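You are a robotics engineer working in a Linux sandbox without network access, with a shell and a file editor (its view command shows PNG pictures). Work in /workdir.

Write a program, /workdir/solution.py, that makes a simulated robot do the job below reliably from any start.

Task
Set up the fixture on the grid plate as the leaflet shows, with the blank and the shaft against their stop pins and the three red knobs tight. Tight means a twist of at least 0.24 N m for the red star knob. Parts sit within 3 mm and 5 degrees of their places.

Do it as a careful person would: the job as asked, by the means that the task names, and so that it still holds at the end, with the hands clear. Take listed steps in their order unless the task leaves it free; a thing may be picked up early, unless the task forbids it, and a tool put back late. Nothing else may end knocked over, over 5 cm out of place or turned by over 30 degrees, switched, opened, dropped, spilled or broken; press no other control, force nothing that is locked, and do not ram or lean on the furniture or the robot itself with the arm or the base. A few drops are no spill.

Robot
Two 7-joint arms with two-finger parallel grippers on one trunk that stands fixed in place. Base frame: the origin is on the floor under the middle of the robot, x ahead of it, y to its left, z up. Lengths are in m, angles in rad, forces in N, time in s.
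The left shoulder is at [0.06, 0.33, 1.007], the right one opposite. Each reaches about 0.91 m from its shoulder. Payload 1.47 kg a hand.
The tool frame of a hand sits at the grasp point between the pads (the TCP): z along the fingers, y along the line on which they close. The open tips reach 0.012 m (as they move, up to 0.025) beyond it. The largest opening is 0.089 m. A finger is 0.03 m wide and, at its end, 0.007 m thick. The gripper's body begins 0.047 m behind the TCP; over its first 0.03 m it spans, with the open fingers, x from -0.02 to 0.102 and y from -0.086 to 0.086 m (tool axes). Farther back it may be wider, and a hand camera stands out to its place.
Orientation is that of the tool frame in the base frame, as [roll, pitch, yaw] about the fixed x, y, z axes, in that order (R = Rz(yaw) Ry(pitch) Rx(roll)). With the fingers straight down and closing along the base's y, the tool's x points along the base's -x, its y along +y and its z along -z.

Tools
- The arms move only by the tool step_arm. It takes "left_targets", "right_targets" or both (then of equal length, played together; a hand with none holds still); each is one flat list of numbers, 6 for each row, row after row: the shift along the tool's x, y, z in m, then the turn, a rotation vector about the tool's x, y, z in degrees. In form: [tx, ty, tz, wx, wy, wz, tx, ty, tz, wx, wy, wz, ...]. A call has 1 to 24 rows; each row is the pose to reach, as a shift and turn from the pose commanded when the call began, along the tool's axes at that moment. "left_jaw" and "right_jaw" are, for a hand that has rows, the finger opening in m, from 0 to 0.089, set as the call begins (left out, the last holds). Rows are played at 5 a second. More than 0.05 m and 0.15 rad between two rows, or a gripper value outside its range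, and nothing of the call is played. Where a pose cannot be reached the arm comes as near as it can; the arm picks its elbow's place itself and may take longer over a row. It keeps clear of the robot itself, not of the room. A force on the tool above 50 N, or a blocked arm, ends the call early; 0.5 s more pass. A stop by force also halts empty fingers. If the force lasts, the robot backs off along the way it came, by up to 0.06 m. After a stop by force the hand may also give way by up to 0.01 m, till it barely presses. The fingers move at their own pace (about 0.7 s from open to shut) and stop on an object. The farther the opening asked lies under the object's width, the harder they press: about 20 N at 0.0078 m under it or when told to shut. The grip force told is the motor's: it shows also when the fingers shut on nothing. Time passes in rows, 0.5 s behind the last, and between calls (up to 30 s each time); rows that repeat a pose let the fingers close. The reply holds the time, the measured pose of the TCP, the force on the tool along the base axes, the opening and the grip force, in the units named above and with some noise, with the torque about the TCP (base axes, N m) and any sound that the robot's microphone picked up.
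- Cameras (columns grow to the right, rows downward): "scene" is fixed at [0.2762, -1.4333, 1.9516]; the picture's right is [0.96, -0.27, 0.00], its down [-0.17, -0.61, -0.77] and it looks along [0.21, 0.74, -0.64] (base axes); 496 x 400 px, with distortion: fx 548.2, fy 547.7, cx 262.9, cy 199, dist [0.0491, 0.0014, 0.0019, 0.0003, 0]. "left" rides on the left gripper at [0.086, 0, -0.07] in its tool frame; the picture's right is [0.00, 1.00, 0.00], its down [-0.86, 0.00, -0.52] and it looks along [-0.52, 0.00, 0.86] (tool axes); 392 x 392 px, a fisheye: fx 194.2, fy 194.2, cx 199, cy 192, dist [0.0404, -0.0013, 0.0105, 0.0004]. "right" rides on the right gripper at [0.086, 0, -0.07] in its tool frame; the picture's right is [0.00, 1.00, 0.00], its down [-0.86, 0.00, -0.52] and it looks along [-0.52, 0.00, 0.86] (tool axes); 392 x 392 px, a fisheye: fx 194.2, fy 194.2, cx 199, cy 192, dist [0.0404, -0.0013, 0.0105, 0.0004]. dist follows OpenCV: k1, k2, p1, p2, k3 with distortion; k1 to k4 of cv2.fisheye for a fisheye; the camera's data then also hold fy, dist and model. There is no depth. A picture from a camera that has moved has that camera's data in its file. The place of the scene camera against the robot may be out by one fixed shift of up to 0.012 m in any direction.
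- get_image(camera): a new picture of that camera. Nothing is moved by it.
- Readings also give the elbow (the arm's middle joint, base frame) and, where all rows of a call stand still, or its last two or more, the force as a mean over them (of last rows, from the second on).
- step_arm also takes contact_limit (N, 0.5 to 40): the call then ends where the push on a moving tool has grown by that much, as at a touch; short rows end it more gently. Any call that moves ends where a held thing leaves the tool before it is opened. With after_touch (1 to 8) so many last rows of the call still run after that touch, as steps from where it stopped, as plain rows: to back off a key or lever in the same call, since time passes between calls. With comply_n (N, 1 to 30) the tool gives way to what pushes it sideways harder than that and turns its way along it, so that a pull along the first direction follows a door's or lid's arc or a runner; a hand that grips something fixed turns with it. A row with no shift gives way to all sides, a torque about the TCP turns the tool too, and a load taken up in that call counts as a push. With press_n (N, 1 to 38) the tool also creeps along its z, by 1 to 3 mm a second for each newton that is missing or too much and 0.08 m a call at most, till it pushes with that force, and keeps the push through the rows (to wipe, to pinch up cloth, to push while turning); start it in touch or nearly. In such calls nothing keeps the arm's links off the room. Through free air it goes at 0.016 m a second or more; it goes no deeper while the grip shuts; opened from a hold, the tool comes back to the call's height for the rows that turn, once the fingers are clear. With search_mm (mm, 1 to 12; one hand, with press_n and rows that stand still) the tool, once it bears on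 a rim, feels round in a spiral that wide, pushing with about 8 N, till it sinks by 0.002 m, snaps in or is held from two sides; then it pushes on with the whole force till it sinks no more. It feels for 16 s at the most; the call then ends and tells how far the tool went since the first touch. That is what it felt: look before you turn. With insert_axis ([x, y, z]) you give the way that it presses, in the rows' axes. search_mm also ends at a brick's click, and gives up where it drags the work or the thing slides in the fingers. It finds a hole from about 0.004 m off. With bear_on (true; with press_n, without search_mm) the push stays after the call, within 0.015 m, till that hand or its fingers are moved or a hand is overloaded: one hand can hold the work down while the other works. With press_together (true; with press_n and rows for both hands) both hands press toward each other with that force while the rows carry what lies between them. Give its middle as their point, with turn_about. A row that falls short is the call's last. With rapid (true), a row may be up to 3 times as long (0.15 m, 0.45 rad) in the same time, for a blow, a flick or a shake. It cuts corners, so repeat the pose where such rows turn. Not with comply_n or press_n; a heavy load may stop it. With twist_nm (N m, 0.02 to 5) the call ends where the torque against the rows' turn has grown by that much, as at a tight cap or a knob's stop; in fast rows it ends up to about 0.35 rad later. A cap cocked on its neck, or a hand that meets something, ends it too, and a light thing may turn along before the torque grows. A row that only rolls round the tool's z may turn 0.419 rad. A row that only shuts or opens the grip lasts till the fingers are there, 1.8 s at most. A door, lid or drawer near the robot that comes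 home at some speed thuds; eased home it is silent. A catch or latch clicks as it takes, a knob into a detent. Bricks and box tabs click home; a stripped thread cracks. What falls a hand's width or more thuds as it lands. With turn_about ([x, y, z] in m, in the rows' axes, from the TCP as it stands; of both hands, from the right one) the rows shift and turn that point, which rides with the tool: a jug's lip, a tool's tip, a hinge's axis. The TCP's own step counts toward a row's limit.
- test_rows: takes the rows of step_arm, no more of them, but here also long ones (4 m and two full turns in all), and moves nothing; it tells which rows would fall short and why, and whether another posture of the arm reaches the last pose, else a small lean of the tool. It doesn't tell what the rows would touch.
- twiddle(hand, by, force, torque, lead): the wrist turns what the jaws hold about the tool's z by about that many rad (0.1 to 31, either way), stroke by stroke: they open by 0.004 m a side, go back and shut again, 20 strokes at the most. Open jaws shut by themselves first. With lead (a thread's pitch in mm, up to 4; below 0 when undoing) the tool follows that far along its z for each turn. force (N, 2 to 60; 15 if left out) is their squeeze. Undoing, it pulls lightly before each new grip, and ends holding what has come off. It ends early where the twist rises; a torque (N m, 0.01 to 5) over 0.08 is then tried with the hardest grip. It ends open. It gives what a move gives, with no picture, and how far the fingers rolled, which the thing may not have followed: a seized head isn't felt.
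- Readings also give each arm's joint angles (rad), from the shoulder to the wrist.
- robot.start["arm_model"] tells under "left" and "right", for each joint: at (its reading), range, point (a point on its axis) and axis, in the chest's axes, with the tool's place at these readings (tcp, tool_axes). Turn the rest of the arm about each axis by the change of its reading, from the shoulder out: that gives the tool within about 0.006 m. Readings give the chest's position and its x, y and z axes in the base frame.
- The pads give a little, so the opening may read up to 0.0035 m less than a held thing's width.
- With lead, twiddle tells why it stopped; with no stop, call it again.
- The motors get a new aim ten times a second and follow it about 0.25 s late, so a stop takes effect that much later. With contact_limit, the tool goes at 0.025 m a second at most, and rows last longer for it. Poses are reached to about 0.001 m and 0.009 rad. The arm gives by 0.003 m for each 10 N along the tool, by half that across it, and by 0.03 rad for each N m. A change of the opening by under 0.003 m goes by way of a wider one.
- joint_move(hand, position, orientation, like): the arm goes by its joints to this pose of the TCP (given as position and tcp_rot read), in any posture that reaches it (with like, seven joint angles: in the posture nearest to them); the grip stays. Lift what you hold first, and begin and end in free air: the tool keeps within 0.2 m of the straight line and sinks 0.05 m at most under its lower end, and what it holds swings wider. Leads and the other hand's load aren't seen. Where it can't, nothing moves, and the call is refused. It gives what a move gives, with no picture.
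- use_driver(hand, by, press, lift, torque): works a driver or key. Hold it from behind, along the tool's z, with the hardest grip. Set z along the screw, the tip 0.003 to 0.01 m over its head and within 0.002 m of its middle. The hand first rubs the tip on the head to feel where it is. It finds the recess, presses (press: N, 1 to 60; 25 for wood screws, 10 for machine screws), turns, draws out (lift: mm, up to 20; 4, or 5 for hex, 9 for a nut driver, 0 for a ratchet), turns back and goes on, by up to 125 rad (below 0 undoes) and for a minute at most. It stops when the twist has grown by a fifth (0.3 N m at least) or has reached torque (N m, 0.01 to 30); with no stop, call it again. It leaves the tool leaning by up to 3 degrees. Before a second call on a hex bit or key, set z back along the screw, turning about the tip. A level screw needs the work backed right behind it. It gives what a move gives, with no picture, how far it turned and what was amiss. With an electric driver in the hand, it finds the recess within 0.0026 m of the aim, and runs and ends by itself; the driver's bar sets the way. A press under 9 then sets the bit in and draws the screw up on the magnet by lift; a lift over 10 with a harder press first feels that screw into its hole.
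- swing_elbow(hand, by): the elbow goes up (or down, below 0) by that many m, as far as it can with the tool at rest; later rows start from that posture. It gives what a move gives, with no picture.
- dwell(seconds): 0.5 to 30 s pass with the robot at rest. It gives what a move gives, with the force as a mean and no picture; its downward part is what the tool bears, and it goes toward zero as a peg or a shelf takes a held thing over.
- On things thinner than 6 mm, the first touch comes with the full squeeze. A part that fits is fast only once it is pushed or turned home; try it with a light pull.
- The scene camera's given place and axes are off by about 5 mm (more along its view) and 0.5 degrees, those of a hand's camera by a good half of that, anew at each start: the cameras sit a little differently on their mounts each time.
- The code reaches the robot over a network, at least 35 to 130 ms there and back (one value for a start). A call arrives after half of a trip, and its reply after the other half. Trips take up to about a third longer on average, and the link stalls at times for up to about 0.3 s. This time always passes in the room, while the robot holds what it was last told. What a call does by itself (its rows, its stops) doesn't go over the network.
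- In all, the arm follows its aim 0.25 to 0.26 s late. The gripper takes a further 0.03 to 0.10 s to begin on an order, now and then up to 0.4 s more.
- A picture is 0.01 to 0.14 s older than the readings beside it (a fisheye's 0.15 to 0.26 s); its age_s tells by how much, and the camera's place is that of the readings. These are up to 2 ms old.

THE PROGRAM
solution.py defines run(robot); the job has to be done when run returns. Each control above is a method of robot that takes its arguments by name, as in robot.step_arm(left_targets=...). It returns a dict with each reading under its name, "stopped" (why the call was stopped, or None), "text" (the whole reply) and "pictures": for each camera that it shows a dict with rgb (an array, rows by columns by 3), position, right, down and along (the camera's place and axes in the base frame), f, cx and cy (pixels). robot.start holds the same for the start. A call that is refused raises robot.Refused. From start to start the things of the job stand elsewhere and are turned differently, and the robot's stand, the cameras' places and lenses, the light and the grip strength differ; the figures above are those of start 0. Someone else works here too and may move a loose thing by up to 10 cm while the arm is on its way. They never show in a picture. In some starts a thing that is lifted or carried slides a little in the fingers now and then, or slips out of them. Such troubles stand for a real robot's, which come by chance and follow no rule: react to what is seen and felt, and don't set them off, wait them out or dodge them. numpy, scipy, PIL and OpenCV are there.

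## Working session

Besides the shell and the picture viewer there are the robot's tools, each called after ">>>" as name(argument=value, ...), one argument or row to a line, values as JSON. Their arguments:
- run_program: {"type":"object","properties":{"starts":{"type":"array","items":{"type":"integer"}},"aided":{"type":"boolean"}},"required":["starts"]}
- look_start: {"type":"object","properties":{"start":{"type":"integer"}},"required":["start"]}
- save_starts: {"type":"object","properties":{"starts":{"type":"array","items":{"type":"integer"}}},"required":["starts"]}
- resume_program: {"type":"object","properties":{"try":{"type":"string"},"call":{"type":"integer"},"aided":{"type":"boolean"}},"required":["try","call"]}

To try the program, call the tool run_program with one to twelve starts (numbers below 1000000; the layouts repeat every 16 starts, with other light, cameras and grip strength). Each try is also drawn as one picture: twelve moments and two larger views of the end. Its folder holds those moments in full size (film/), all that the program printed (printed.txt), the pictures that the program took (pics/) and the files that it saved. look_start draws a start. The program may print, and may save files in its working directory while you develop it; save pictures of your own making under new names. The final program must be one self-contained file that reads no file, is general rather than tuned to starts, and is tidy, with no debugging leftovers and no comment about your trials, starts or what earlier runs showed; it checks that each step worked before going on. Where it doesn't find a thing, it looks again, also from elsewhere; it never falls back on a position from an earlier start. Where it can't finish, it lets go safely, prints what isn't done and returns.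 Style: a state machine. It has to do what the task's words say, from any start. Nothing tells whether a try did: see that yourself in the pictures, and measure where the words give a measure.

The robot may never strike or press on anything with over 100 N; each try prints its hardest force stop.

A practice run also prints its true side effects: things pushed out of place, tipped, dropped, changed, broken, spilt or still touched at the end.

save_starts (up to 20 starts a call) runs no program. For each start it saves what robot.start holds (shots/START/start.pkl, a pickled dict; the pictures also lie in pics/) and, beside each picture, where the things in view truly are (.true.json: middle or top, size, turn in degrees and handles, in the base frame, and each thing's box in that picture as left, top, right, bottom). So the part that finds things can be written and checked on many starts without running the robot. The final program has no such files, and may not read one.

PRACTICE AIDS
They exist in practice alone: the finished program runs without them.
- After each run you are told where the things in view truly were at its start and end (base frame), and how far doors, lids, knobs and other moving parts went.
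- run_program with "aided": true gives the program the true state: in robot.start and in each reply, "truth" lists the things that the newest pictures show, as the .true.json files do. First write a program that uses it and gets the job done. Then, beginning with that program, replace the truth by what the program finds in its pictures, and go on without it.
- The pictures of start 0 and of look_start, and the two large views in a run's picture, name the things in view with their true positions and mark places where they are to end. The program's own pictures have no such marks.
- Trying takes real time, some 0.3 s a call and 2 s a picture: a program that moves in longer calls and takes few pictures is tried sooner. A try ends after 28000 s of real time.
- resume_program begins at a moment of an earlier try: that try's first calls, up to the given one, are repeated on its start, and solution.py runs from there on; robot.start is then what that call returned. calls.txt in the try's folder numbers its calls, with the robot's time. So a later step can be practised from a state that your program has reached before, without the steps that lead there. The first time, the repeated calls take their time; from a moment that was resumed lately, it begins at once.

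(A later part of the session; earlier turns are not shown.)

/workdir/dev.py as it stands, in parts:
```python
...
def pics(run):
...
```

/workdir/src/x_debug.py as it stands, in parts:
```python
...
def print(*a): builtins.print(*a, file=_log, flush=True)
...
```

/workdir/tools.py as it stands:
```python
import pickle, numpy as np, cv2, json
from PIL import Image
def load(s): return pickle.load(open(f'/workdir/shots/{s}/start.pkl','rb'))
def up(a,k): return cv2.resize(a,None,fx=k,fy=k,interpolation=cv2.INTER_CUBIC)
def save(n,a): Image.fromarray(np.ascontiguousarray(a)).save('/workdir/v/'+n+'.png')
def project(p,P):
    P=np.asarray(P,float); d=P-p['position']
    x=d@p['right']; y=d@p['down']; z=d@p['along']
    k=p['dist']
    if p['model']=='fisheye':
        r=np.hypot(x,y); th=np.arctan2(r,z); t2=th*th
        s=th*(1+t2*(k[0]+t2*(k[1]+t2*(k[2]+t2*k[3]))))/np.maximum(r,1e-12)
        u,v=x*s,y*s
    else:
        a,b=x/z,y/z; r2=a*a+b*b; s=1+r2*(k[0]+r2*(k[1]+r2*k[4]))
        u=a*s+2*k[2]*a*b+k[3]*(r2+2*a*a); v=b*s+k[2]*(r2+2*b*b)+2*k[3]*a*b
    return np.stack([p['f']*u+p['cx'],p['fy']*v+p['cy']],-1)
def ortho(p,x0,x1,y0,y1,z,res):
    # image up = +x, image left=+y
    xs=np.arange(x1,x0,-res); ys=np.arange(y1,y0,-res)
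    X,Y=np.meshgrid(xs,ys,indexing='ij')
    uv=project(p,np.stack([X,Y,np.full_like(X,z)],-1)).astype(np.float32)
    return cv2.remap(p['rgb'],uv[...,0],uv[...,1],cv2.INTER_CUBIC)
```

View /workdir/v/a.png

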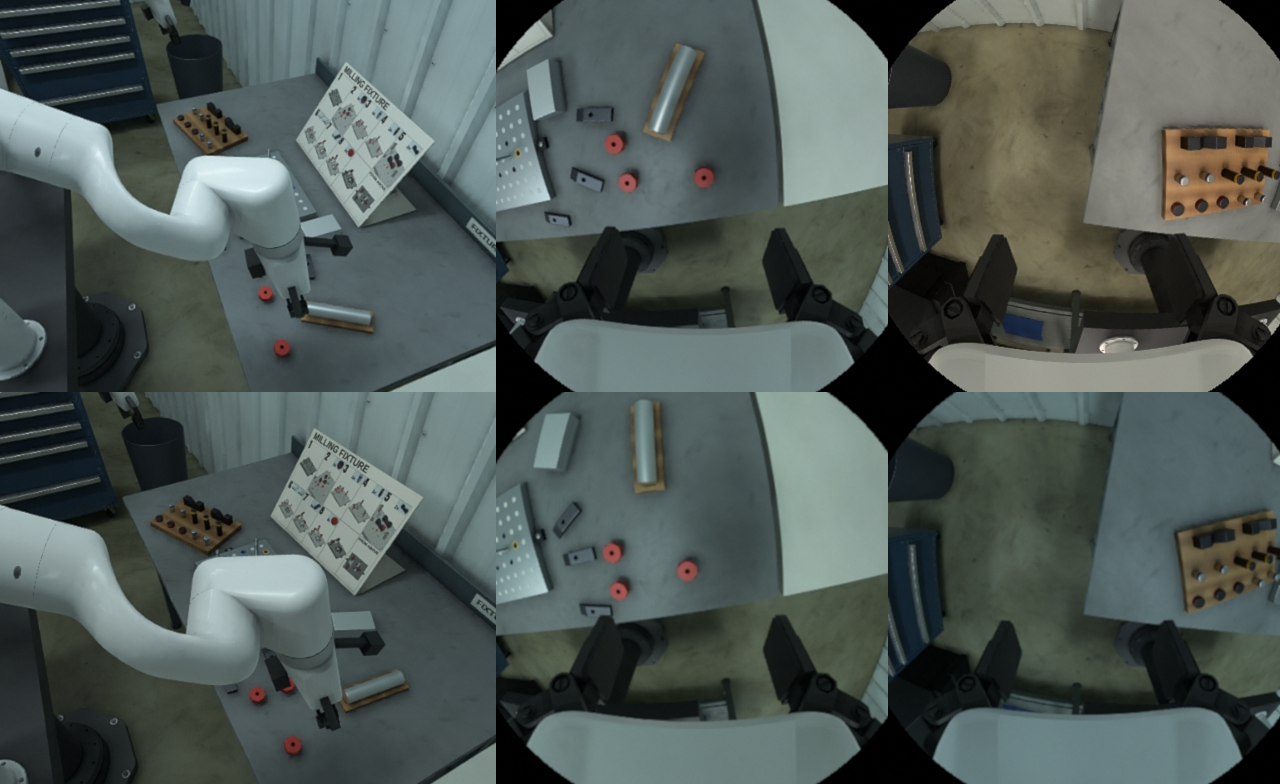

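```bash
cd /workdir && ./lg 021_start5 | sed -n '/== plan the shaft/,$p' | grep -v '^stroke None' | cut -c1-260
```

```text
== plan the shaft at row 0, column -1
plan 2.72 lay_shaft right [-22.  15.   0.] [ 0. 15.  0.] 0.03 [ 0.7357 -0.5162  0.7479] [ 0.7267 -0.104   0.7856]
refit [ 0.1307 -0.4816  0.    ] 0.1 0.92 0.95
width 0.03 [-0.3513 -0.2519  0.1813]
in hand -0.1 0.85 0.03
truth - seen [0.4 0.3 0.8] tilt 0 0 yaw -90.0 0.3
== lay_shaft the shaft at row 0, column -1
down [-0.8501  0.4622  0.5151]
== push_shaft the shaft at row 0, column -1
push [-0.0775  0.0581 -0.0442]
sits 0.8
truth - seen [ 0.8 -0.3  0.2] tilt 17 0 yaw -90.0 0.1
offset shaft [-0.5136 -0.2452 -0.295 ] -0.0 0.1
== accept the shaft at row 0, column -1
== plan the blank at row 0, column 3
plan 0.37 lay_blank right [-12.  35.  -0.] [ 0. 35.  0.] 0.056 [ 0.7948 -0.3009  0.7399] [0.7215 0.0045 0.7739]
refit [ 0.1307 -0.6166  0.    ] 0.5 1.0 1.0
width 0.0561 [-0.0732 -1.097   0.48  ]
in hand 0.1 0.65 0.0561
truth - seen [ 1.9 -0.3 -0.1] tilt 1 0 yaw -90.0 0.4
== lay_blank the blank at row 0, column 3
blank [ 0.4368 -2.8204  3.8863]
blank [-0.1632 -1.9204  3.8863]
sits 0.88
truth - seen [ 0.1 -0.2  0.7] tilt 0 1 yaw -90.0 -0.1
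offset blank [-0.4081 -1.3014 -0.642 ] -0.2 0.6
Trouble with the blank at row 0, column 3: it does not sit in its place.
== recover the blank at row 0, column 3
== search the blank at row 0, column 3
maybe [0.7208 0.0034 0.7919] 0.91 [0.85 1.   0.  ]
close [(np.float64(0.91), 0, 0), (np.float64(0.89), 0, 1), (np.float64(0.89), 0, 1), (np.float64(0.89), 0, 1), (np.float64(0.89), 0, 1), (np.float64(0.66), 0, 1)] [0.85 1.   0.  ]
maybe [ 0.6385 -0.0705  0.7899] 0.41 [0.4  0.98 0.12]
FOUND blank 0 [0.7208 0.0034 0.7919] 0 0 0.91
truth - seen [ 0.2 -0.4  0.1] tilt 0 0 yaw -90.0 -0.2
offset blank [-0.7136 -1.1742  0.    ] -0.3 0.0
== plan the blank at row 0, column 3
plan 0.4 lay_blank left [-0. 35.  0.] [ 0. 35.  0.] 0.056 [0.7208 0.0034 0.7739] [0.7215 0.0045 0.7739]
refit [-0.6238 -0.9893  0.    ] -0.0 0.76 0.86
width 0.056 [-0.335  -0.1704 -0.62  ]
in hand -0.8 0.58 0.056
truth - seen [ 0.3  0.7 -0.1] tilt 0 0 yaw -90.0 0.0
== lay_blank the blank at row 0, column 3
blank [0.2843 0.4809 2.9005]
blank [ 0.6843 -0.0191  0.1005]
sits 0.93
truth - seen [-0.4  0.2  1.6] tilt 0 0 yaw -90.0 0.4
offset blank [ 1.0504  0.2214 -1.4662] 0.2 0.5
== accept the blank at row 0, column 3
== plan the strap clamp at row 2, column 3
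plan 1.61 slip_on left [-76.  35.  -0.] [ 0. 35.  0.] 0.024 [ 0.5635 -0.2931  0.7399] [0.7794 0.0107 0.8099]
refit [ 0.2216 -0.408   0.    ] 0.7 0.67 0.79
width 0.0239 [ 0.6185  0.0833 -0.5189]
in hand -0.6 0.74 0.0239
truth - seen [ 0.5  0.2 -0.7] tilt 0 0 yaw 0.0 -180.0
== slip_on the strap clamp at row 2, column 3
sink [-0.4267 -0.5479  0.3999]
sits 0.84
truth - seen [ 0.3 -0.1  0.6] tilt 0 1 yaw 0.0 -179.9
offset strap clamp [-0.6476 -0.5555 -0.4821] -0.0 0.5
== accept the strap clamp at row 2, column 3
== plan the strap clamp at row 0, column -2
plan 1.77 slip_on right [94. 25.  0.] [90. 25.  0.] 0.024 [ 0.6607 -0.3043  0.7399] [ 0.7198 -0.1395  0.8099]
refit [-0.2664 -0.3925  0.    ] 0.2 0.56 0.74
width 0.0239 [ 0.1597  0.2045 -0.7264]
in hand -0.3 0.79 0.0239
truth - seen [ 0.3 -0.2  0.6] tilt 0 0 yaw -90.0 90.3
== slip_on the strap clamp at row 0, column -2
sink [0.1019 0.3935 0.1012]
sits 0.71
truth - seen [0.2 0.  0.9] tilt 0 1 yaw -90.0 90.1
offset strap clamp [-0.1267  0.4309 -0.7603] 0.0 1.0
== accept the strap clamp at row 0, column -2
== plan the strap clamp at row -2, column 3
plan 0.65 slip_on right [91. 15.  0.] [ 0. 15.  0.] 0.024 [ 0.6143 -0.2909  0.7399] [0.6594 0.0104 0.8099]
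refit [-0.1275 -0.2139  0.    ] 1.8 0.49 0.69
width 0.0239 [ 1.2404  0.0044 -0.0551]
in hand -1.3 0.65 0.0239
truth - seen [ 0.1  0.1 -1.4] tilt 3 0 yaw -180.0 0.2
== slip_on the strap clamp at row -2, column 3
sink [ 0.941  -0.7857  2.9995]
sits 0.72
truth - seen [0.7 0.2 0.4] tilt 0 1 yaw -180.0 0.1
offset strap clamp [ 0.7313 -0.6152 -0.2947] -0.1 1.2
== accept the strap clamp at row -2, column 3
sits 0.84
truth - seen [ 0.4 -0.2  0.8] tilt 0 1 yaw 0.0 -179.9
offset strap clamp [-0.6912 -0.4467 -0.7635] -0.0 1.2
sits 0.68
truth - seen [0.2 0.1 1. ] tilt 0 2 yaw -90.0 90.0
offset strap clamp [-0.1704  0.3836 -0.916 ] -0.1 1.8
sits 0.71
truth - seen [0.8 0.3 0.4] tilt 0 1 yaw -180.0 0.0
offset strap clamp [ 0.685  -0.6474 -0.2894] -0.1 0.9
== plan the star knob at row 2, column 3
plan 1.73 screw_on right [-10.  40.   0.] [78. 40.  0.] 0.035 [ 0.5503 -0.3975  0.7399] [0.7794 0.0107 0.8219]
refit [-0.7295 -0.4737  0.    ] 0.0 0.89 0.93
width 0.0361 [0.0457 0.0102 0.0075]
in hand 0.0 0.81 0.0361
truth - seen [ 0.2 -0.   0. ] tilt 1 0 yaw -13.0 77.5
== screw_on the star knob at row 2, column 3
down 0.007928005479321598 15
pull False [0. 0. 0.] [ 3.4  0.9 -3.9]
Trouble with the star knob at row 2, column 3: the right arm did not get through: out of reach.
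== recover the star knob at row 2, column 3
Trouble with the star knob at row 2, column 3: it slipped out of the fingers.
== recover the star knob at row 2, column 3
== search the star knob at row 2, column 3
maybe [0.7796 0.0103 0.8439] 0.78 [0.72 1.   0.  ]
close [(np.float64(0.84), 0, 1), (np.float64(0.8), 0, 5), (np.float64(0.3), 0, 0), (np.float64(0.3), 0, 9), (np.float64(0.3), 0, 9), (np.float64(0.26), 0, 0)] [0.73 1.   0.  ]
maybe [0.7543 0.0719 0.7571] 0.24 [0.23 0.25 0.  ]
FOUND star knob 0 [0.7796 0.0102 0.8439] 0 1 0.84
truth - seen [ 0.4 -0.3  0.1] tilt 0 1 yaw -108.0 -0.2
offset star knob [ 0.0823 -0.0646  7.0002] 0.0 1.4
== run_down the star knob at row 2, column 3
stroke stopped in row 15 (right hand): the torque grew by the amount asked; the commanded pose is now the measured one
turns 4.666666666666667
== accept the star knob at row 2, column 3
sits 0.72
truth - seen [ 0.2 -0.2  1.3] tilt 0 2 yaw -90.0 90.1
offset strap clamp [-0.1802  0.637  -1.1888] 0.0 2.1
sits 0.74
truth - seen [0.9 0.2 0.6] tilt 0 1 yaw -180.0 0.1
offset strap clamp [ 0.5362 -0.5957 -0.4917] -0.0 0.8
== plan the star knob at row 0, column -2
plan 0.87 screw_on right [-20.  -0.   0.] [99. -0.  0.] 0.035 [ 0.5953 -0.494   0.7399] [ 0.7198 -0.1395  0.8219]
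refit [ 0.4267 -0.98    0.    ] 0.0 0.67 0.8
width 0.0348 [-0.3126 -0.4899 -0.8461]
in hand -1.2 0.67 0.0348
truth - seen [ 59.2 149.3 -39.3] tilt 0 0 yaw 51.0 98.4
== screw_on the star knob at row 0, column -2
down 0.007401981041272987 23
pull True [0. 0. 0.] [ 0.5 -0.8 -0.3]
== run_down the star knob at row 0, column -2
stroke stopped in row 18 (right hand): the torque grew by the amount asked; the commanded pose is now the measured one
turns 6.416666666666666
== accept the star knob at row 0, column -2
== plan the star knob at row -2, column 3
plan 0.87 screw_on right [ 0. -0.  0.] [112.  -0.   0.] 0.035 [ 0.7245 -0.3758  0.7399] [0.6594 0.0104 0.8219]
refit [-0.2497 -0.8255  0.    ] 0.0 0.67 0.8
width 0.0351 [ 0.3819 -1.0272  0.0539]
in hand -1.1 0.58 0.035
truth - seen [118.2  -2.3 -35.1] tilt 0 0 yaw 51.0 111.8
== screw_on the star knob at row -2, column 3
down 0.007500873820591503 23
pull True [0. 0. 0.] [ 6.5  2.1 -1.4]
== run_down the star knob at row -2, column 3
stroke stopped in row 10 (right hand): the torque grew by the amount asked; the commanded pose is now the measured one
turns 5.958333333333333
== accept the star knob at row -2, column 3
== tighten the star knob at row 2, column 3
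twists [0.0, 0.03, 0.04, -0.01, 0.03, 0.02, 0.04, 0.04, 0.06, 0.03, 0.03, 0.03, 0.03, 0.05, 0.02, 0.02, 0.04, 0.02, 0.04, 0.02, 0.03, 0.02, 0.04, 0.01, 0.03, 0.03, -0.04, 0.01, 0.05, 0.03, 0.05, 0.01,
Trouble with the star knob at row 2, column 3: it is not tight.
== recover the star knob at row 2, column 3
== search the star knob at row 2, column 3
maybe [0.7796 0.0101 0.8405] 0.85 [0.83 1.   0.  ]
close [(np.float64(0.9), 0, 5), (np.float64(0.85), 0, 5), (np.float64(0.39), 0, 6), (np.float64(0.29), 0, 0), (np.float64(0.29), 0, 11), (np.float64(0.28), 0, 0)] [0.83 1.   0.  ]
maybe [0.776  0.0447 0.7769] 0.24 [0.23 0.25 0.  ]
FOUND star knob 0 [0.7795 0.0101 0.8405] 0 5 0.9
truth - seen [0.6 0.2 0.5] tilt 0 5 yaw -29.0 0.0
offset star knob [-0.3324 -1.8839  3.6817] 0.0 5.4
== run_down the star knob at row 2, column 3
stroke stopped in row 15 (right hand): the torque grew by the amount asked; the commanded pose is now the measured one
turns 6.125000000000001
== accept the star knob at row 2, column 3
== tighten the star knob at row 2, column 3
twists [0.0, 0.02, 0.02, 0.04, 0.0, 0.03, 0.04, -0.02, 0.01, 0.06, 0.03, 0.01, 0.05, 0.06, 0.01, -0.01, 0.07, 0.04, 0.03, 0.04, 0.01, 0.03, 0.06, 0.04, -0.01, 0.04, 0.04, 0.03, 0.03, -0.02, -0.01, -0.
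Trouble with the star knob at row 2, column 3: it is not tight.
== recover the star knob at row 2, column 3
== search the star knob at row 2, column 3
maybe [0.7796 0.0102 0.8391] 0.82 [0.79 1.   0.  ]
close [(np.float64(0.87), 0, 6), (np.float64(0.83), 0, 6), (np.float64(0.4), 0, 20), (np.float64(0.32), 0, 0), (np.float64(0.29), 0, 0), (np.float64(0.27), 0, 0)] [0.78 1.   0.  ]
FOUND star knob 0 [0.7796 0.0102 0.8391] 0 6 0.87
truth - seen [ 0.6  0.1 -0.1] tilt 0 6 yaw -150.0 0.0
offset star knob [-0.6605 -1.7513  2.2823] 0.0 5.8
== run_down the star knob at row 2, column 3
stroke stopped in row 15 (right hand): the torque grew by the amount asked; the commanded pose is now the measured one
turns 3.208333333333333
== accept the star knob at row 2, column 3
== tighten the star knob at row 2, column 3
twists [0.0, 0.19, 0.23, 0.21, 0.25, 0.29, 0.28, 0.2, 0.33, 0.34] 27.0
== tighten the star knob at row 0, column -2
twists [0.0, 0.07, 0.13, 0.13, 0.11, 0.11, 0.14, 0.18, 0.12, 0.15, 0.2, 0.16, 0.18, 0.18, 0.12, 0.2, 0.16, 0.19, 0.23, 0.21, 0.28, 0.25, 0.26, 0.31, 0.29, 0.28, 0.29, 0.36, 0.34] 26.7
== tighten the star knob at row -2, column 3
twists [0.0, 0.11, 0.16, 0.15, 0.14, 0.2, 0.2, 0.16, 0.17, 0.2, 0.14, 0.18, 0.19, 0.23, 0.3, 0.21, 0.25, 0.28, 0.29, 0.28, 0.32, 0.31] 27.4
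== inspect the star knob at row -2, column 3
sits 0.75
truth - seen [ 0.7 -0.5  0.1] tilt 17 0 yaw -90.0 0.1
offset shaft [-0.4067 -0.0406 -0.2142] 0.0 0.1
sits 0.74
truth - seen [ 0.1 -0.1  1. ] tilt 0 1 yaw -90.0 -0.2
offset blank [ 0.6881  0.5975 -0.9114] -0.4 0.6
sits 0.61
truth - seen [0.6 0.  1.1] tilt 0 2 yaw -8.0 171.9
offset strap clamp [ 1.1672 -0.4267 -1.0498] -8.2 1.5
Not seen in its place at the end: the strap clamp at row 2, column 3.
sits 0.55
truth - seen [ 0.6 -0.5  1.1] tilt 0 1 yaw -90.0 90.0
offset strap clamp [-0.4581  0.9279 -1.029 ] -0.1 1.0
sits 0.57
truth - seen [ 0.7 -0.1  0.9] tilt 0 1 yaw -179.0 0.9
offset strap clamp [ 0.6983 -0.2245 -0.8226] 0.7 1.3
== finish the star knob at row -2, column 3
The fixture is set up and the knobs are tight.
```

```bash
cd /workdir && sed -n '/== screw_on the star knob at row 2/,/== accept/p' runs/021_start5/log.txt | grep '^  #' | grep -v ' pic ' | cut -c1-230 | awk 'NR<=12 || (NR>20 && NR<40) || NR>82'; for s in 7 8 15; do echo; ./lg 021_start$s | grep -A3 'screw_on the\|^stroke st' | grep -v 'stroke None\|^==\|^--\|^plan\|^sits\|^truth' | cut -c1-60 | tr '\n' ';' ; done
```

```text
  #552 900.5 step r n2 [0.7764, 0.002, 0.8774] [78.2, 40.0, -0.2] F[0.3, 1.0, 0.0] T[0.02, 0.03, 0.01] o0.0361 g26.4 q[-0.1, 1.3, 1.0, 0.8, -0.4, 0.9, -1.0]   
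  #553 902.3 step r n6 [0.7781, 0.0017, 0.8666] [77.6, 40.2, 0.2] F[-0.2, 0.8, -0.3] T[-0.06, -0.03, 0.0] o0.0361 g26.9 q[-0.1, 1.3, 1.0, 0.8, -0.4, 0.9, -1.0] {'contact_limit': 5}  
  #554 903.5 step r n3 [0.7781, 0.0017, 0.8665] [77.6, 40.2, 0.3] F[-0.7, 0.5, 0.0] T[0.03, 0.02, -0.02] o0.0361 g27.2 q[-0.1, 1.3, 1.0, 0.8, -0.4, 0.9, -1.0]   
  #555 904.7 step r n3 [0.7759, 0.0022, 0.8672] [77.6, 40.2, 0.3] F[0.1, -0.2, 0.0] T[0.02, 0.01, 0.02] o0.0361 g27.2 q[-0.1, 1.3, 1.0, 0.8, -0.4, 0.9, -1.0]   
  #556 906.0 step r n3 [0.778, 0.0015, 0.8668] [77.6, 40.2, 0.3] F[0.6, -0.6, -0.9] T[0.02, 0.01, -0.01] o0.0361 g26.6 q[-0.1, 1.3, 1.0, 0.8, -0.4, 0.9, -1.0]   
  #557 908.5 step r n12 [0.778, 0.0008, 0.8631] [77.6, 40.3, 0.2] F[1.0, -1.4, 1.2] T[0.03, -0.05, -0.02] o0.0361 g26.9 q[-0.1, 1.3, 1.0, 0.8, -0.4, 0.9, -1.0] {'contact_limit': 4} STOP 10: touch 
  #558 912.1 step r n15 [0.7719, 0.0141, 0.8629] [-27.0, 40.0, -0.1] F[3.8, 0.2, -0.2] T[0.02, 0.02, 0.07] o0.0361 g26.7 q[0.7, 1.1, -0.3, 0.8, -0.4, 0.9, 1.3] {'twist_nm': 0.15}  
  #559 914.1 step r n7 [0.7719, 0.0141, 0.8629] [-27.0, 40.0, -0.2] F[3.4, 0.9, -3.9] T[0.03, -0.08, 0.04] o0.0361 g26.7 q[0.7, 1.1, -0.3, 0.8, -0.4, 0.9, 1.3] {'contact_limit': 3}  
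  #560 915.4 step r n3 [0.772, 0.0141, 0.8631] [-26.8, 39.5, -0.3] F[9.1, 4.0, -14.8] T[0.18, -0.11, 0.05] o0.0361 g26.9 q[0.7, 1.1, -0.3, 0.8, -0.4, 0.9, 1.3]   
  #561 916.6 step r n3 [0.7715, 0.0143, 0.8636] [-26.2, 39.9, -0.9] F[17.2, 9.3, -17.3] T[0.19, -0.16, 0.12] o0.0361 g26.9 q[0.7, 1.1, -0.3, 0.8, -0.4, 0.9, 1.3]   
  #562 918.5 step r n9 [0.7733, 0.0173, 0.9248] [-28.2, 42.0, 1.1] F[-0.4, 1.2, -1.0] T[-0.08, -0.07, -0.01] o0.0002 g22.0 q[0.7, 1.1, -0.3, 0.8, -0.4, 1.0, 1.3] {'contact_limit': 12} STOP 7: the held thing left the tool; the comm
  #563 920.0 step r n2 [0.7734, 0.017, 0.9241] [-28.5, 42.0, 1.4] F[-0.1, 0.0, 0.2] T[0.01, -0.04, 0.0] o0.04 g0.1 q[0.7, 1.1, -0.3, 0.8, -0.4, 1.0, 1.3] {'right_jaw': 0.04}  
  #576 942.4 step r n3 [0.7772, 0.0021, 0.8559] [77.7, 39.7, 0.1] F[0.2, -0.2, -0.1] T[0.02, 0.01, 0.05] o0.0472 g0.2 q[-0.0, 1.3, 0.8, 0.8, -0.2, 0.9, -1.1]   
  #577 943.6 step r n3 [0.7772, 0.0021, 0.8559] [77.7, 39.7, 0.1] F[0.6, -0.2, -0.1] T[0.0, 0.0, 0.03] o0.0472 g0.0 q[-0.0, 1.3, 0.8, 0.8, -0.2, 0.9, -1.1]   
  #578 945.0 step r n2 [0.7781, 0.0013, 0.8561] [77.5, 39.9, 0.2] F[1.2, -1.9, -0.3] T[-0.08, -0.12, -0.02] o0.0359 g26.8 q[-0.0, 1.3, 0.8, 0.8, -0.2, 0.9, -1.1] {'right_jaw': 0.0}  
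  #579 948.6 step r n15 [0.7722, 0.014, 0.8556] [-26.9, 40.0, -0.1] F[1.8, -1.7, 3.5] T[0.0, 0.1, 0.02] o0.0359 g26.7 q[0.8, 1.2, -0.6, 0.8, -0.1, 0.9, 1.2] {'twist_nm': 0.15}  
  #580 949.9 step r n2 [0.7711, 0.0147, 0.8538] [-26.9, 40.0, -0.1] F[0.3, -0.1, 0.5] T[0.02, -0.01, 0.01] o0.0472 g0.0 q[0.8, 1.2, -0.6, 0.8, -0.1, 0.9, 1.2] {'right_jaw': 0.047}  
  #581 953.5 step r n15 [0.7778, 0.003, 0.8554] [77.8, 40.1, 0.2] F[1.6, -0.4, -0.1] T[-0.01, -0.01, 0.02] o0.0472 g0.1 q[-0.0, 1.3, 0.8, 0.8, -0.2, 0.9, -1.1]   
  #582 954.9 step r n2 [0.7785, 0.0025, 0.8563] [77.7, 40.1, 0.1] F[0.8, -0.5, 0.3] T[0.0, 0.02, -0.01] o0.0355 g26.9 q[-0.0, 1.3, 0.8, 0.8, -0.2, 0.9, -1.1] {'right_jaw': 0.0}  
  #583 958.5 step r n15 [0.7721, 0.014, 0.8561] [-27.0, 40.3, 0.0] F[6.9, 1.6, 1.2] T[-0.01, -0.03, 0.01] o0.0349 g26.9 q[0.8, 1.2, -0.6, 0.8, -0.1, 0.9, 1.2] {'twist_nm': 0.15}  
  #584 960.1 step r n2 [0.7722, 0.014, 0.8561] [-27.0, 40.2, -0.1] F[-0.4, 0.5, -1.3] T[0.01, 0.04, 0.0] o0.0468 g0.1 q[0.8, 1.2, -0.6, 0.8, -0.1, 0.9, 1.2] {'right_jaw': 0.047}  
  #585 963.8 step r n15 [0.7761, 0.0018, 0.8539] [77.7, 40.1, 0.1] F[-0.1, 0.1, -0.2] T[-0.02, 0.0, 0.0] o0.0468 g0.1 q[-0.0, 1.3, 0.8, 0.8, -0.2, 0.9, -1.1]   
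  #586 965.5 step r n2 [0.7778, 0.0004, 0.8543] [77.5, 40.1, -0.1] F[4.2, 0.5, -0.5] T[0.01, -0.01, -0.04] o0.0356 g26.2 q[-0.0, 1.3, 0.8, 0.8, -0.2, 0.9, -1.1] {'right_jaw': 0.0}  
  #587 969.1 step r n15 [0.7713, 0.0143, 0.8543] [-26.6, 39.7, -0.2] F[7.8, 0.8, 1.0] T[0.04, 0.0, 0.07] o0.0356 g27.0 q[0.8, 1.2, -0.6, 0.8, -0.1, 0.9, 1.2] {'twist_nm': 0.15}  
  #588 970.7 step r n2 [0.7713, 0.0144, 0.8543] [-26.6, 39.7, -0.2] F[-0.1, 0.0, -0.5] T[-0.02, 0.0, -0.05] o0.0466 g0.0 q[0.8, 1.2, -0.6, 0.8, -0.1, 0.9, 1.2] {'right_jaw': 0.047}  
  #589 974.4 step r n15 [0.7756, 0.0041, 0.8562] [77.7, 40.1, 0.0] F[0.3, -0.7, -0.1] T[-0.01, -0.01, -0.03] o0.0466 g0.0 q[-0.0, 1.3, 0.8, 0.8, -0.2, 0.9, -1.1]   
  #590 975.6 step r n2 [0.7784, 0.0025, 0.8567] [77.9, 40.1, -0.5] F[7.0, 1.5, 0.0] T[0.0, -0.01, -0.05] o0.0351 g26.9 q[-0.0, 1.3, 0.8, 0.8, -0.2, 0.9, -1.1] {'right_jaw': 0.0}  
  #591 979.2 step r n15 [0.7727, 0.0136, 0.8564] [-27.0, 40.2, 0.0] F[12.2, 1.1, -0.8] T[-0.07, -0.1, 0.08] o0.0347 g26.5 q[0.8, 1.2, -0.6, 0.8, -0.1, 0.9, 1.2] {'twist_nm': 0.15}  
  #592 980.8 step r n2 [0.7728, 0.0136, 0.8564] [-27.0, 40.2, 0.0] F[-0.8, 0.1, -0.2] T[0.03, -0.04, 0.01] o0.0468 g0.1 q[0.8, 1.2, -0.6, 0.8, -0.1, 0.9, 1.2] {'right_jaw': 0.047}  
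  #593 984.4 step r n15 [0.7729, 0.0047, 0.8544] [77.4, 39.9, 0.7] F[0.1, -0.5, -0.7] T[0.01, -0.01, -0.01] o0.0474 g0.2 q[-0.0, 1.2, 0.8, 0.9, -0.2, 0.9, -1.1]   
  #594 985.8 step r n2 [0.7779, 0.0008, 0.8551] [77.1, 40.1, 0.1] F[12.7, 1.6, 0.4] T[-0.05, -0.05, -0.11] o0.0345 g26.8 q[-0.0, 1.3, 0.8, 0.9, -0.2, 0.9, -1.1] {'right_jaw': 0.0}  
  #638 1102.1 step r n2 [0.7778, 0.0024, 0.8575] [76.5, 40.3, -0.7] F[23.4, 0.1, -0.2] T[-0.03, -0.13, -0.21] o0.0354 g27.3 q[-0.1, 1.2, 0.9, 0.9, -0.2, 0.8, -1.1] {'right_jaw': 0.0}  
  #639 1105.9 step r n15 [0.7714, 0.0142, 0.8574] [-25.3, 40.1, -0.4] F[1.1, -0.3, -0.1] T[0.01, 0.03, 0.05] o0.0346 g27.0 q[0.8, 1.2, -0.6, 0.9, -0.1, 0.8, 1.2] {'twist_nm': 0.15} STOP 15: the torque grew by the amount asked; the
  #640 1107.2 step r n2 [0.771, 0.0138, 0.8583] [-25.3, 40.0, -0.4] F[-0.6, -0.8, -0.5] T[-0.01, -0.02, -0.03] o0.0472 g0.2 q[0.8, 1.2, -0.6, 0.9, -0.1, 0.8, 1.2] {'right_jaw': 0.047}  
  #641 1109.2 step r n7 [0.771, 0.0124, 0.9071] [-25.3, 40.0, -0.4] F[0.7, 0.6, 0.2] T[0.0, 0.02, 0.0] o0.0472 g0.0 q[0.8, 1.1, -0.6, 0.8, -0.1, 0.9, 1.1]   

down 0.007859615493958083 15;pull True [0. 0. 0.] [-1.4 -2.7 -0.7];stroke stopped in row 14 (right hand): the torque grew by th;turns 5.833333333333333;down 0.010400967583975795 23;pull True [0. 0. 0.] [ 4.3  2.  -0.5];stroke stopped in row 14 (right hand): the torque grew by th;turns 5.958333333333333;down 0.007700387656656815 23;pull True [0. 0. 0.] [ 0.2  0.2 -1.6];stroke stopped in row 7 (right hand): the torque grew by the;turns 5.958333333333333;
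down 0.007474411651433477 15;pull True [0.1 0.  0.1] [ 0.  -0.1 -0.9];stroke stopped in row 6 (right hand): the torque grew by the;turns 0.5833333333333334;down 0.007798693633395359 23;pull True [ 0.  -0.1  0. ] [-0.2 -0.9 -1.4];stroke stopped in row 6 (right hand): the torque grew by the;turns 5.958333333333333;down 0.009099239838145534 23;pull True [0. 0. 0.] [4.1 0.8 0.1];stroke stopped in row 9 (right hand): the torque grew by the;turns 5.958333333333333;
down 0.007399063071415246 15;pull True [0.  0.1 0. ] [-3.1  1.6 -2.4];stroke stopped in row 5 (right hand): the torque grew by the;turns 7.875;down 0.0071027396001757115 23;pull True [0. 0. 0.] [-4.2  2.3  0. ];stroke stopped in row 7 (right hand): the torque grew by the;turns 5.958333333333333;down 0.007501537386644275 23;pull True [0. 0. 0.] [-0.7  1.   0.3];stroke stopped in row 13 (right hand): the torque grew by th;turns 5.958333333333333;
```

```bash
cd /workdir && cat > t23.py <<'E'
from dev import *
# history of straps on the plate from truth
for run in sys.argv[1:]:
    P=pics(run); last={}
    print(run)
    for i,p in enumerate(P):
        for t in p['truth'] or []:
            c=np.array(t['centre'])
            if c[2]>0.785 and ('strap' in t['name'] or 'blank' in t['name'] or 'shaft' in t['name']) and -0.2<c[1]<0.05 and c[2]<0.82:
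                key=(t['name'].split()[-1],round(c[0]/0.06),round(c[1]/0.15)); v=(*t['centre'],t['yaw'],t.get('tilt'))
                if key not in last or np.abs(np.array(last[key][:3])-v[:3]).max()>0.0015 or abs((last[key][3]-v[3]+180)%360-180)>1.5:
                    print('  ',i,p['n'],p['tag'],key[0],v); last[key]=v
E
python3 t23.py 021_start5 021_start7 021_start8 021_start15
```

```text
021_start5
   56 349 check shaft shaft (0.732, -0.11, 0.795, -90.0, 17)
   62 381 check blank blank (0.721, 0.003, 0.792, -90.0, 0)
   72 423 check blank blank (0.722, 0.005, 0.792, -90.0, 0)
   78 451 check strap clamp clamp (0.781, 0.01, 0.816, 0.0, 0)
   84 481 check strap clamp clamp (0.72, -0.141, 0.816, -90.0, 0)
   90 510 check strap clamp clamp (0.659, 0.01, 0.816, -180.0, 0)
   112 643 check_straps star knob clamp (0.781, 0.011, 0.816, 4.0, 0)
   128 1101 search star knob clamp (0.783, 0.01, 0.816, -8.0, 0)
021_start7
   56 354 check shaft shaft (0.732, -0.11, 0.795, -90.0, 6)
   66 396 check blank blank (0.723, 0.005, 0.792, -90.0, 0)
   72 426 check strap clamp clamp (0.781, 0.01, 0.816, 0.0, 0)
   78 456 check strap clamp clamp (0.72, -0.141, 0.816, -90.0, 0)
021_start8
   56 355 check shaft shaft (0.733, -0.11, 0.795, -90.0, 28)
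   62 385 check blank blank (0.723, 0.005, 0.792, -90.0, 0)
   68 416 check strap clamp clamp (0.781, 0.01, 0.816, 0.0, 0)
   74 446 check strap clamp clamp (0.72, -0.143, 0.816, -90.0, 0)
   85 494 check strap clamp clamp (0.658, 0.01, 0.816, 180.0, 0)
021_start15
   56 359 check shaft shaft (0.733, -0.11, 0.795, -90.0, 7)
   62 392 check blank blank (0.723, 0.003, 0.792, -90.0, 0)
   88 504 check strap clamp clamp (0.782, 0.01, 0.816, 0.0, 0)
   94 532 check strap clamp clamp (0.72, -0.142, 0.816, -90.0, 0)
   136 1012 inspect star knob blank (0.723, 0.005, 0.792, -90.0, 0)
```

```bash
cd /workdir && for s in 7 8 15; do echo "#### $s"; ./lg 021_start$s | sed -n '/== plan the shaft/,$p' | grep -v '^stroke\|^twists\|^down\|^pull\|^turns\|^== \(acc\|run\|screw\|slip\|lay\|push\|rec\|tight\)\|^width\|^refit\|^plan\|^close\|^maybe' | sed 's/truth - seen/T/; s/offset strap clamp/off/; s/== plan the /\n@/' | cut -c1-100 | tr '\n' '|' | sed 's/|@/\n@/g' ; echo; done
```

```text
#### 7

@shaft at row 0, column -1|in hand 0.2 0.83 0.0297|T [ 0.9  0.3 -0.7] tilt 1 0 yaw -90.0 -0.2|push [ 0.031   0.7638 -0.9056]|sits 0.83|T [ 1.  -0.1 -0.6] tilt 6 0 yaw -90.0 -0.0|offset shaft [-0.6497  0.0357  0.3465] 0.0 0.1|Trouble with the shaft at row 0, column -1: it does not sit in its place.|== search the shaft at row 0, column -1|FOUND shaft 0 [ 0.7311 -0.1099  0.7953] 0 0 0.91|T [ 0.9 -0.1 -0.3] tilt 6 0 yaw -90.0 0.0|offset shaft [-0.5481  0.0351  0.    ] 0.1 0.0|
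@blank at row 0, column 3|in hand -0.5 0.7 0.0559|T [ 0.2  1.1 -0.1] tilt 0 0 yaw -90.0 -0.0|blank [0.3124 0.1418 2.7924]|blank [1.3124 1.1418 0.0924]|sits 0.84|T [ 0.2 -0.1  0.4] tilt 0 1 yaw -90.0 -0.4|offset blank [ 1.209   1.0618 -0.4707] -0.3 0.5|
@strap clamp at row 2, column 3|in hand -0.1 0.54 0.0239|T [-0.4  0.3 -0.4] tilt 0 0 yaw -1.0 179.5|sink [ 0.3576 -0.5055  0.4073]|sits 0.8|T [0.1 0.6 1.1] tilt 0 1 yaw 0.0 179.8|off [-0.7624 -0.6236 -1.1987] -0.1 0.7|
@strap clamp at row 0, column -2|in hand 0.1 0.69 0.0239|T [-0.3 -0.4 -0.2] tilt 0 0 yaw -90.0 89.9|sink [0.719  0.9188 0.1882]|sits 0.71|T [-0.1  0.8  0.6] tilt 0 1 yaw -90.0 89.6|off [ 0.6644  0.1713 -0.6694] -0.3 1.5|
@strap clamp at row -2, column 3|in hand -0.2 0.52 0.0238|T [124.6   1.  -40.3] tilt 0 0 yaw 0.0 0.1|sink [0.0919 0.4806 1.5255]|sits 0.74|T [124.   -0.2   0.5] tilt 0 1 yaw 0.0 -0.2|off [-0.8411  0.1149 -0.614 ] -0.1 1.1|sits 0.82|T [0.3 0.5 0.4] tilt 0 1 yaw 0.0 179.8|off [-0.9161 -0.4607 -0.4961] -0.1 0.7|sits 0.76|T [-0.   0.8  0.7] tilt 0 2 yaw -90.0 89.8|off [ 0.6477  0.1755 -0.7777] -0.1 1.8|sits 0.75|T [123.3  -0.3   0.3] tilt 0 1 yaw 0.0 -0.1|off [-0.2138  0.1588 -0.4264] -0.1 1.4|
@star knob at row 2, column 3|in hand 1.3 0.77 0.0355|
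@star knob at row 0, column -2|in hand 0.2 0.35 0.0352|
@star knob at row -2, column 3|in hand 0.6 0.55 0.0353|== inspect the star knob at row -2, column 3|sits 0.74|T [ 1.1 -0.  -0.3] tilt 6 0 yaw -90.0 0.1|offset shaft [-0.7327 -0.0177  0.0346] 0.1 0.0|Not seen in its place at the end: the shaft at row 0, column -1.|sits 0.72|T [0.3 0.  1. ] tilt 0 0 yaw -91.0 -0.7|offset blank [ 1.1045  0.9153 -1.0604] -0.6 0.4|sits 0.58|T [ 0.  -0.6  0.9] tilt 0 1 yaw 0.0 179.9|off [-0.6079 -0.4079 -0.9724] -0.0 1.2|sits 0.54|T [0.6 0.4 1.5] tilt 0 2 yaw -89.0 90.5|off [-0.4752  0.526  -1.5236] 0.6 2.3|sits 0.53|T [123.7  -1.7   0.8] tilt 0 2 yaw 0.0 0.1|off [-0.5753  0.5612 -0.8768] 0.2 1.5|== finish the star knob at row -2, column 3|The fixture is set up and the knobs are tight.|
#### 8

@shaft at row 0, column -1|in hand 0.0 0.74 0.0296|T [ 1.3 -0.4  0.3] tilt 1 1 yaw -90.0 0.1|push [ 0.453  -0.1905  0.3131]|sits 0.84|T [ 1.5 -0.1 -0.1] tilt 28 0 yaw -90.0 0.1|offset shaft [-0.0634 -0.0807 -0.0703] 0.1 0.0|
@blank at row 0, column 3|in hand -0.1 0.67 0.056|T [0.5 0.1 0.7] tilt 0 0 yaw -90.0 0.1|blank [0.0974 0.6124 2.7911]|blank [ 0.2974  0.9124 -0.1089]|sits 0.89|T [ 0.4 -0.1  0.9] tilt 0 0 yaw -90.0 -0.4|offset blank [ 1.2737  0.9164 -0.8867] -0.4 0.5|
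@strap clamp at row 2, column 3|in hand -1.4 0.61 0.024|T [-0.2 -0.5  0.2] tilt 0 0 yaw 0.0 -180.0|sink [ 0.2309 -0.4503  0.2045]|sits 0.88|T [0.5 0.3 0.8] tilt 0 1 yaw 0.0 -179.9|off [-0.9051 -0.5652 -0.7186] -0.0 0.6|
@strap clamp at row 0, column -2|in hand -0.8 0.77 0.0241|T [ 0.5 -1.5  0.3] tilt 1 0 yaw -90.0 90.1|sink [-0.1322  0.1956  0.0091]|sits 0.72|T [0.6 0.6 0.4] tilt 0 1 yaw -90.0 89.9|off [-0.095  -1.7979 -0.3559] -0.2 0.9|
@strap clamp at row -2, column 3|Trouble with the strap clamp at row -2, column 3: the fingers do not hold it.|== search the strap clamp at row -2, column 3|FOUND strap clamp 0 [ 0.6582 -0.3244  0.7459] 106 0 0.85|T [0.3 0.4 0.1] tilt 0 0 yaw -74.0 106.4|off [  -1.6792 -334.5605  -70.    ] 106.3 0.0|
@strap clamp at row -2, column 3|in hand -0.5 0.67 0.024|T [0.1 0.4 0.1] tilt 0 0 yaw 180.0 -0.3|sink [ 0.8087  0.0864 -0.0005]|sits 0.71|T [ 0.1 -0.1  1. ] tilt 0 1 yaw 180.0 -0.6|off [ 0.4049 -0.0757 -0.9674] -0.7 0.9|sits 0.88|T [ 0.4 -0.   0.8] tilt 0 1 yaw 0.0 179.8|off [-0.7364 -0.2388 -0.8061] -0.2 0.9|sits 0.76|T [0.5 0.1 0.8] tilt 0 1 yaw -90.0 90.0|off [-0.0367 -1.2563 -0.7245] -0.1 1.0|sits 0.78|T [ 0.1 -0.   0.7] tilt 0 1 yaw 180.0 -0.4|off [ 0.2882 -0.0968 -0.7198] -0.4 1.4|
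@star knob at row 2, column 3|in hand 0.0 0.85 0.0357|T [-178.7 -401.8 -111.4] tilt 0 0 yaw -53.0 78.0|Trouble with the star knob at row 2, column 3: it does not seat.|== search the star knob at row 2, column 3|FOUND star knob 0 [0.7797 0.0102 0.8369] 0 0 0.84|T [-180.7 -401.2  -81.9] tilt 0 0 yaw -53.0 0.1|offset star knob [ 0.2936 -0.0712  0.    ] 0.0 0.0|sits 0.75|T [0.6 0.1 1.2] tilt 0 2 yaw -90.0 90.0|off [-0.0182 -1.2411 -1.1395] -0.1 1.7|sits 0.76|T [ 0.2 -0.3  0.6] tilt 0 1 yaw -180.0 -0.1|off [ 0.2345  0.1623 -0.6202] -0.2 1.3|
@star knob at row 0, column -2|in hand -0.4 0.68 0.0356|
@star knob at row -2, column 3|in hand -0.9 0.42 0.0347|== inspect the star knob at row -2, column 3|sits 0.78|T [ 0.3 -0.3  0.6] tilt 28 0 yaw -90.0 0.1|offset shaft [ 0.1052  0.106  -0.8077] 0.1 0.0|sits 0.67|T [ 1.3 -0.3  0.3] tilt 0 0 yaw -90.0 0.4|offset blank [ 0.3109  1.1106 -0.2938] 0.3 0.1|sits 0.61|T [-0.1  0.3  1.1] tilt 0 1 yaw 0.0 -179.4|off [-0.169  -0.6319 -1.071 ] 0.5 1.4|sits 0.53|T [-0.2 -0.4  1.2] tilt 0 2 yaw -90.0 90.4|off [-0.6127 -0.8098 -1.1068] 0.3 1.9|sits 0.54|T [0.1 0.3 0.8] tilt 0 2 yaw -179.0 0.9|off [ 0.2546  0.6259 -0.8188] 0.8 1.6|== finish the star knob at row -2, column 3|The fixture is set up and the knobs are tight.|
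#### 15

@shaft at row 0, column -1|in hand 0.2 0.24 0.0301|T [ 1.2 -0.2  0.3] tilt 1 0 yaw -90.0 0.3|push [ 0.5532  0.2929 -0.4776]|sits 0.82|T [ 0.6  0.7 -0.6] tilt 7 0 yaw -90.0 0.1|offset shaft [ 0.2661 -0.0283  0.2236] 0.2 0.4|
@blank at row 0, column 3|in hand -1.3 0.64 0.0561|T [0.3 0.2 0.1] tilt 0 0 yaw -90.0 0.1|blank [ 0.7243 -0.0311  2.1938]|blank [ 0.5243  0.1689 -0.2062]|sits 0.88|T [-0.2  0.5  0.8] tilt 0 1 yaw -90.0 -0.2|offset blank [ 1.1789 -0.8422 -0.9628] -0.2 1.0|Trouble with the blank at row 0, column 3: it does not sit in its place.|== search the blank at row 0, column 3|FOUND blank 0 [0.7231 0.0024 0.7921] 0 0 0.92|T [-0.1  0.6 -0.1] tilt 0 0 yaw -90.0 -0.2|offset blank [ 0.7958 -0.9046  0.    ] -0.2 0.0|
@blank at row 0, column 3|in hand 0.5 0.71 0.056|T [ 1.3  0.1 -0.8] tilt 0 0 yaw -90.0 -0.2|blank [-0.0073  0.869   1.3981]|blank [-0.5073  0.169   0.3981]|sits 0.91|T [0.1 0.6 1. ] tilt 0 1 yaw -90.0 -0.2|offset blank [ 0.7645 -0.9159 -1.1409] -0.1 0.6|Trouble with the blank at row 0, column 3: it does not sit in its place.|== search the blank at row 0, column 3|FOUND blank 0 [0.7225 0.0024 0.7921] 0 0 0.93|T [ 0.5  0.6 -0.1] tilt 0 0 yaw -90.0 -0.1|offset blank [ 0.2338 -0.913   0.    ] -0.0 0.0|
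@blank at row 0, column 3|in hand 0.6 0.55 0.0559|T [ 1.  -0.3 -0. ] tilt 1 0 yaw -91.0 -0.1|blank [0.4586 1.0694 2.1902]|blank [0.5586 0.5694 0.0902]|sits 0.89|T [-0.8  1.   0.9] tilt 0 1 yaw -90.0 -0.1|offset blank [ 1.683  -0.3197 -0.9898] -0.1 0.6|
@strap clamp at row 2, column 3|in hand 0.5 0.58 0.024|T [-1.2 -0.2 -0.1] tilt 0 0 yaw 1.0 -180.0|sink [ 0.7555  0.123  -0.0202]|sits 0.74|T [0.4 1.3 0.5] tilt 0 2 yaw 0.0 -179.8|off [-0.5329 -0.6183 -0.7192] 0.3 1.6|
@strap clamp at row 0, column -2|in hand -0.3 0.5 0.024|T [1.3 0.3 0.6] tilt 0 0 yaw -90.0 90.0|sink [-0.0597  0.8073  0.0054]|sits 0.68|T [0.2 1.  0.5] tilt 0 3 yaw -90.0 90.0|off [-0.0626 -0.3199 -0.6598] 0.1 2.9|Trouble with the strap clamp at row 0, column -2: it does not sit in its place.|== search the strap clamp at row 0, column -2|FOUND strap clamp 0 [ 0.7197 -0.141   0.8161] 90 0 0.82|T [ 0.3  1.  -0.1] tilt 0 0 yaw -90.0 90.0|off [-0.4777 -0.3591  0.    ] 0.1 0.0|
@strap clamp at row -2, column 3|in hand 0.1 0.45 0.0241|T [123.9   0.4 -38.8] tilt 0 1 yaw 0.0 0.2|sink [-0.4444  0.6131 19.0017]|searched [-1.7444  1.9131 -0.3983]|sits 0.7|T [124.5   0.5   0.8] tilt 0 1 yaw 0.0 -9.1|off [-0.9724 -0.246  -0.9973] -9.1 1.3|Trouble with the strap clamp at row -2, column 3: it does not sit in its place.|== search the strap clamp at row -2, column 3|FOUND strap clamp 0 [0.6595 0.0092 0.8161] -9 0 0.78|T [124.5   0.5  -0.1] tilt 0 0 yaw 0.0 -9.4|off [-0.8347 -0.1914  0.    ] -9.3 0.0|
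@strap clamp at row -2, column 3|in hand 1.2 0.46 0.0241|T [124.    0.7 -40.7] tilt 0 0 yaw 0.0 -0.3|sink [ 0.0099 -0.1887  0.0902]|sits 0.75|T [123.8   1.8   0.8] tilt 0 1 yaw 0.0 -0.1|off [-0.1827 -1.1908 -0.9138] -0.1 0.7|sits 0.8|T [-0.4  1.3  0.4] tilt 0 2 yaw 0.0 -179.5|off [ 0.2738 -0.5652 -0.5489] 0.6 1.6|sits 0.7|T [0.3 1.1 0.4] tilt 0 2 yaw -90.0 90.2|off [-0.1809 -0.4277 -0.5632] 0.3 2.4|sits 0.69|T [124.1   2.    0.8] tilt 0 1 yaw 0.0 -0.4|off [-0.4659 -1.3621 -0.9116] -0.4 0.7|
@star knob at row 2, column 3|in hand -0.5 0.68 0.0362|
@star knob at row 0, column -2|in hand -1.0 0.54 0.0351|
@star knob at row -2, column 3|in hand -0.8 0.49 0.0358|== inspect the star knob at row -2, column 3|sits 0.7|T [0.4 0.7 0. ] tilt 7 1 yaw -90.0 0.0|offset shaft [ 0.5819 -0.0291 -0.3889] 0.1 0.5|sits 0.75|T [-0.2  1.1  1.2] tilt 0 1 yaw -90.0 0.4|offset blank [ 1.2173  0.5613 -1.2986] 0.5 0.9|sits 0.53|T [0.6 1.  1. ] tilt 0 2 yaw 0.0 179.9|off [ 0.2634 -0.27   -1.1715] -0.0 1.8|sits 0.49|T [0.7 0.4 1.9] tilt 0 3 yaw -90.0 89.9|off [-0.5822  0.2429 -2.0013] -0.1 2.8|Not seen in its place at the end: the strap clamp at row 0, column -2.|sits 0.5|T [124.9   0.5   1. ] tilt 0 1 yaw 0.0 2.1|off [-0.3729  0.2006 -1.2313] 2.1 1.5|== finish the star knob at row -2, column 3|The fixture is set up and the knobs are tight.|
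```

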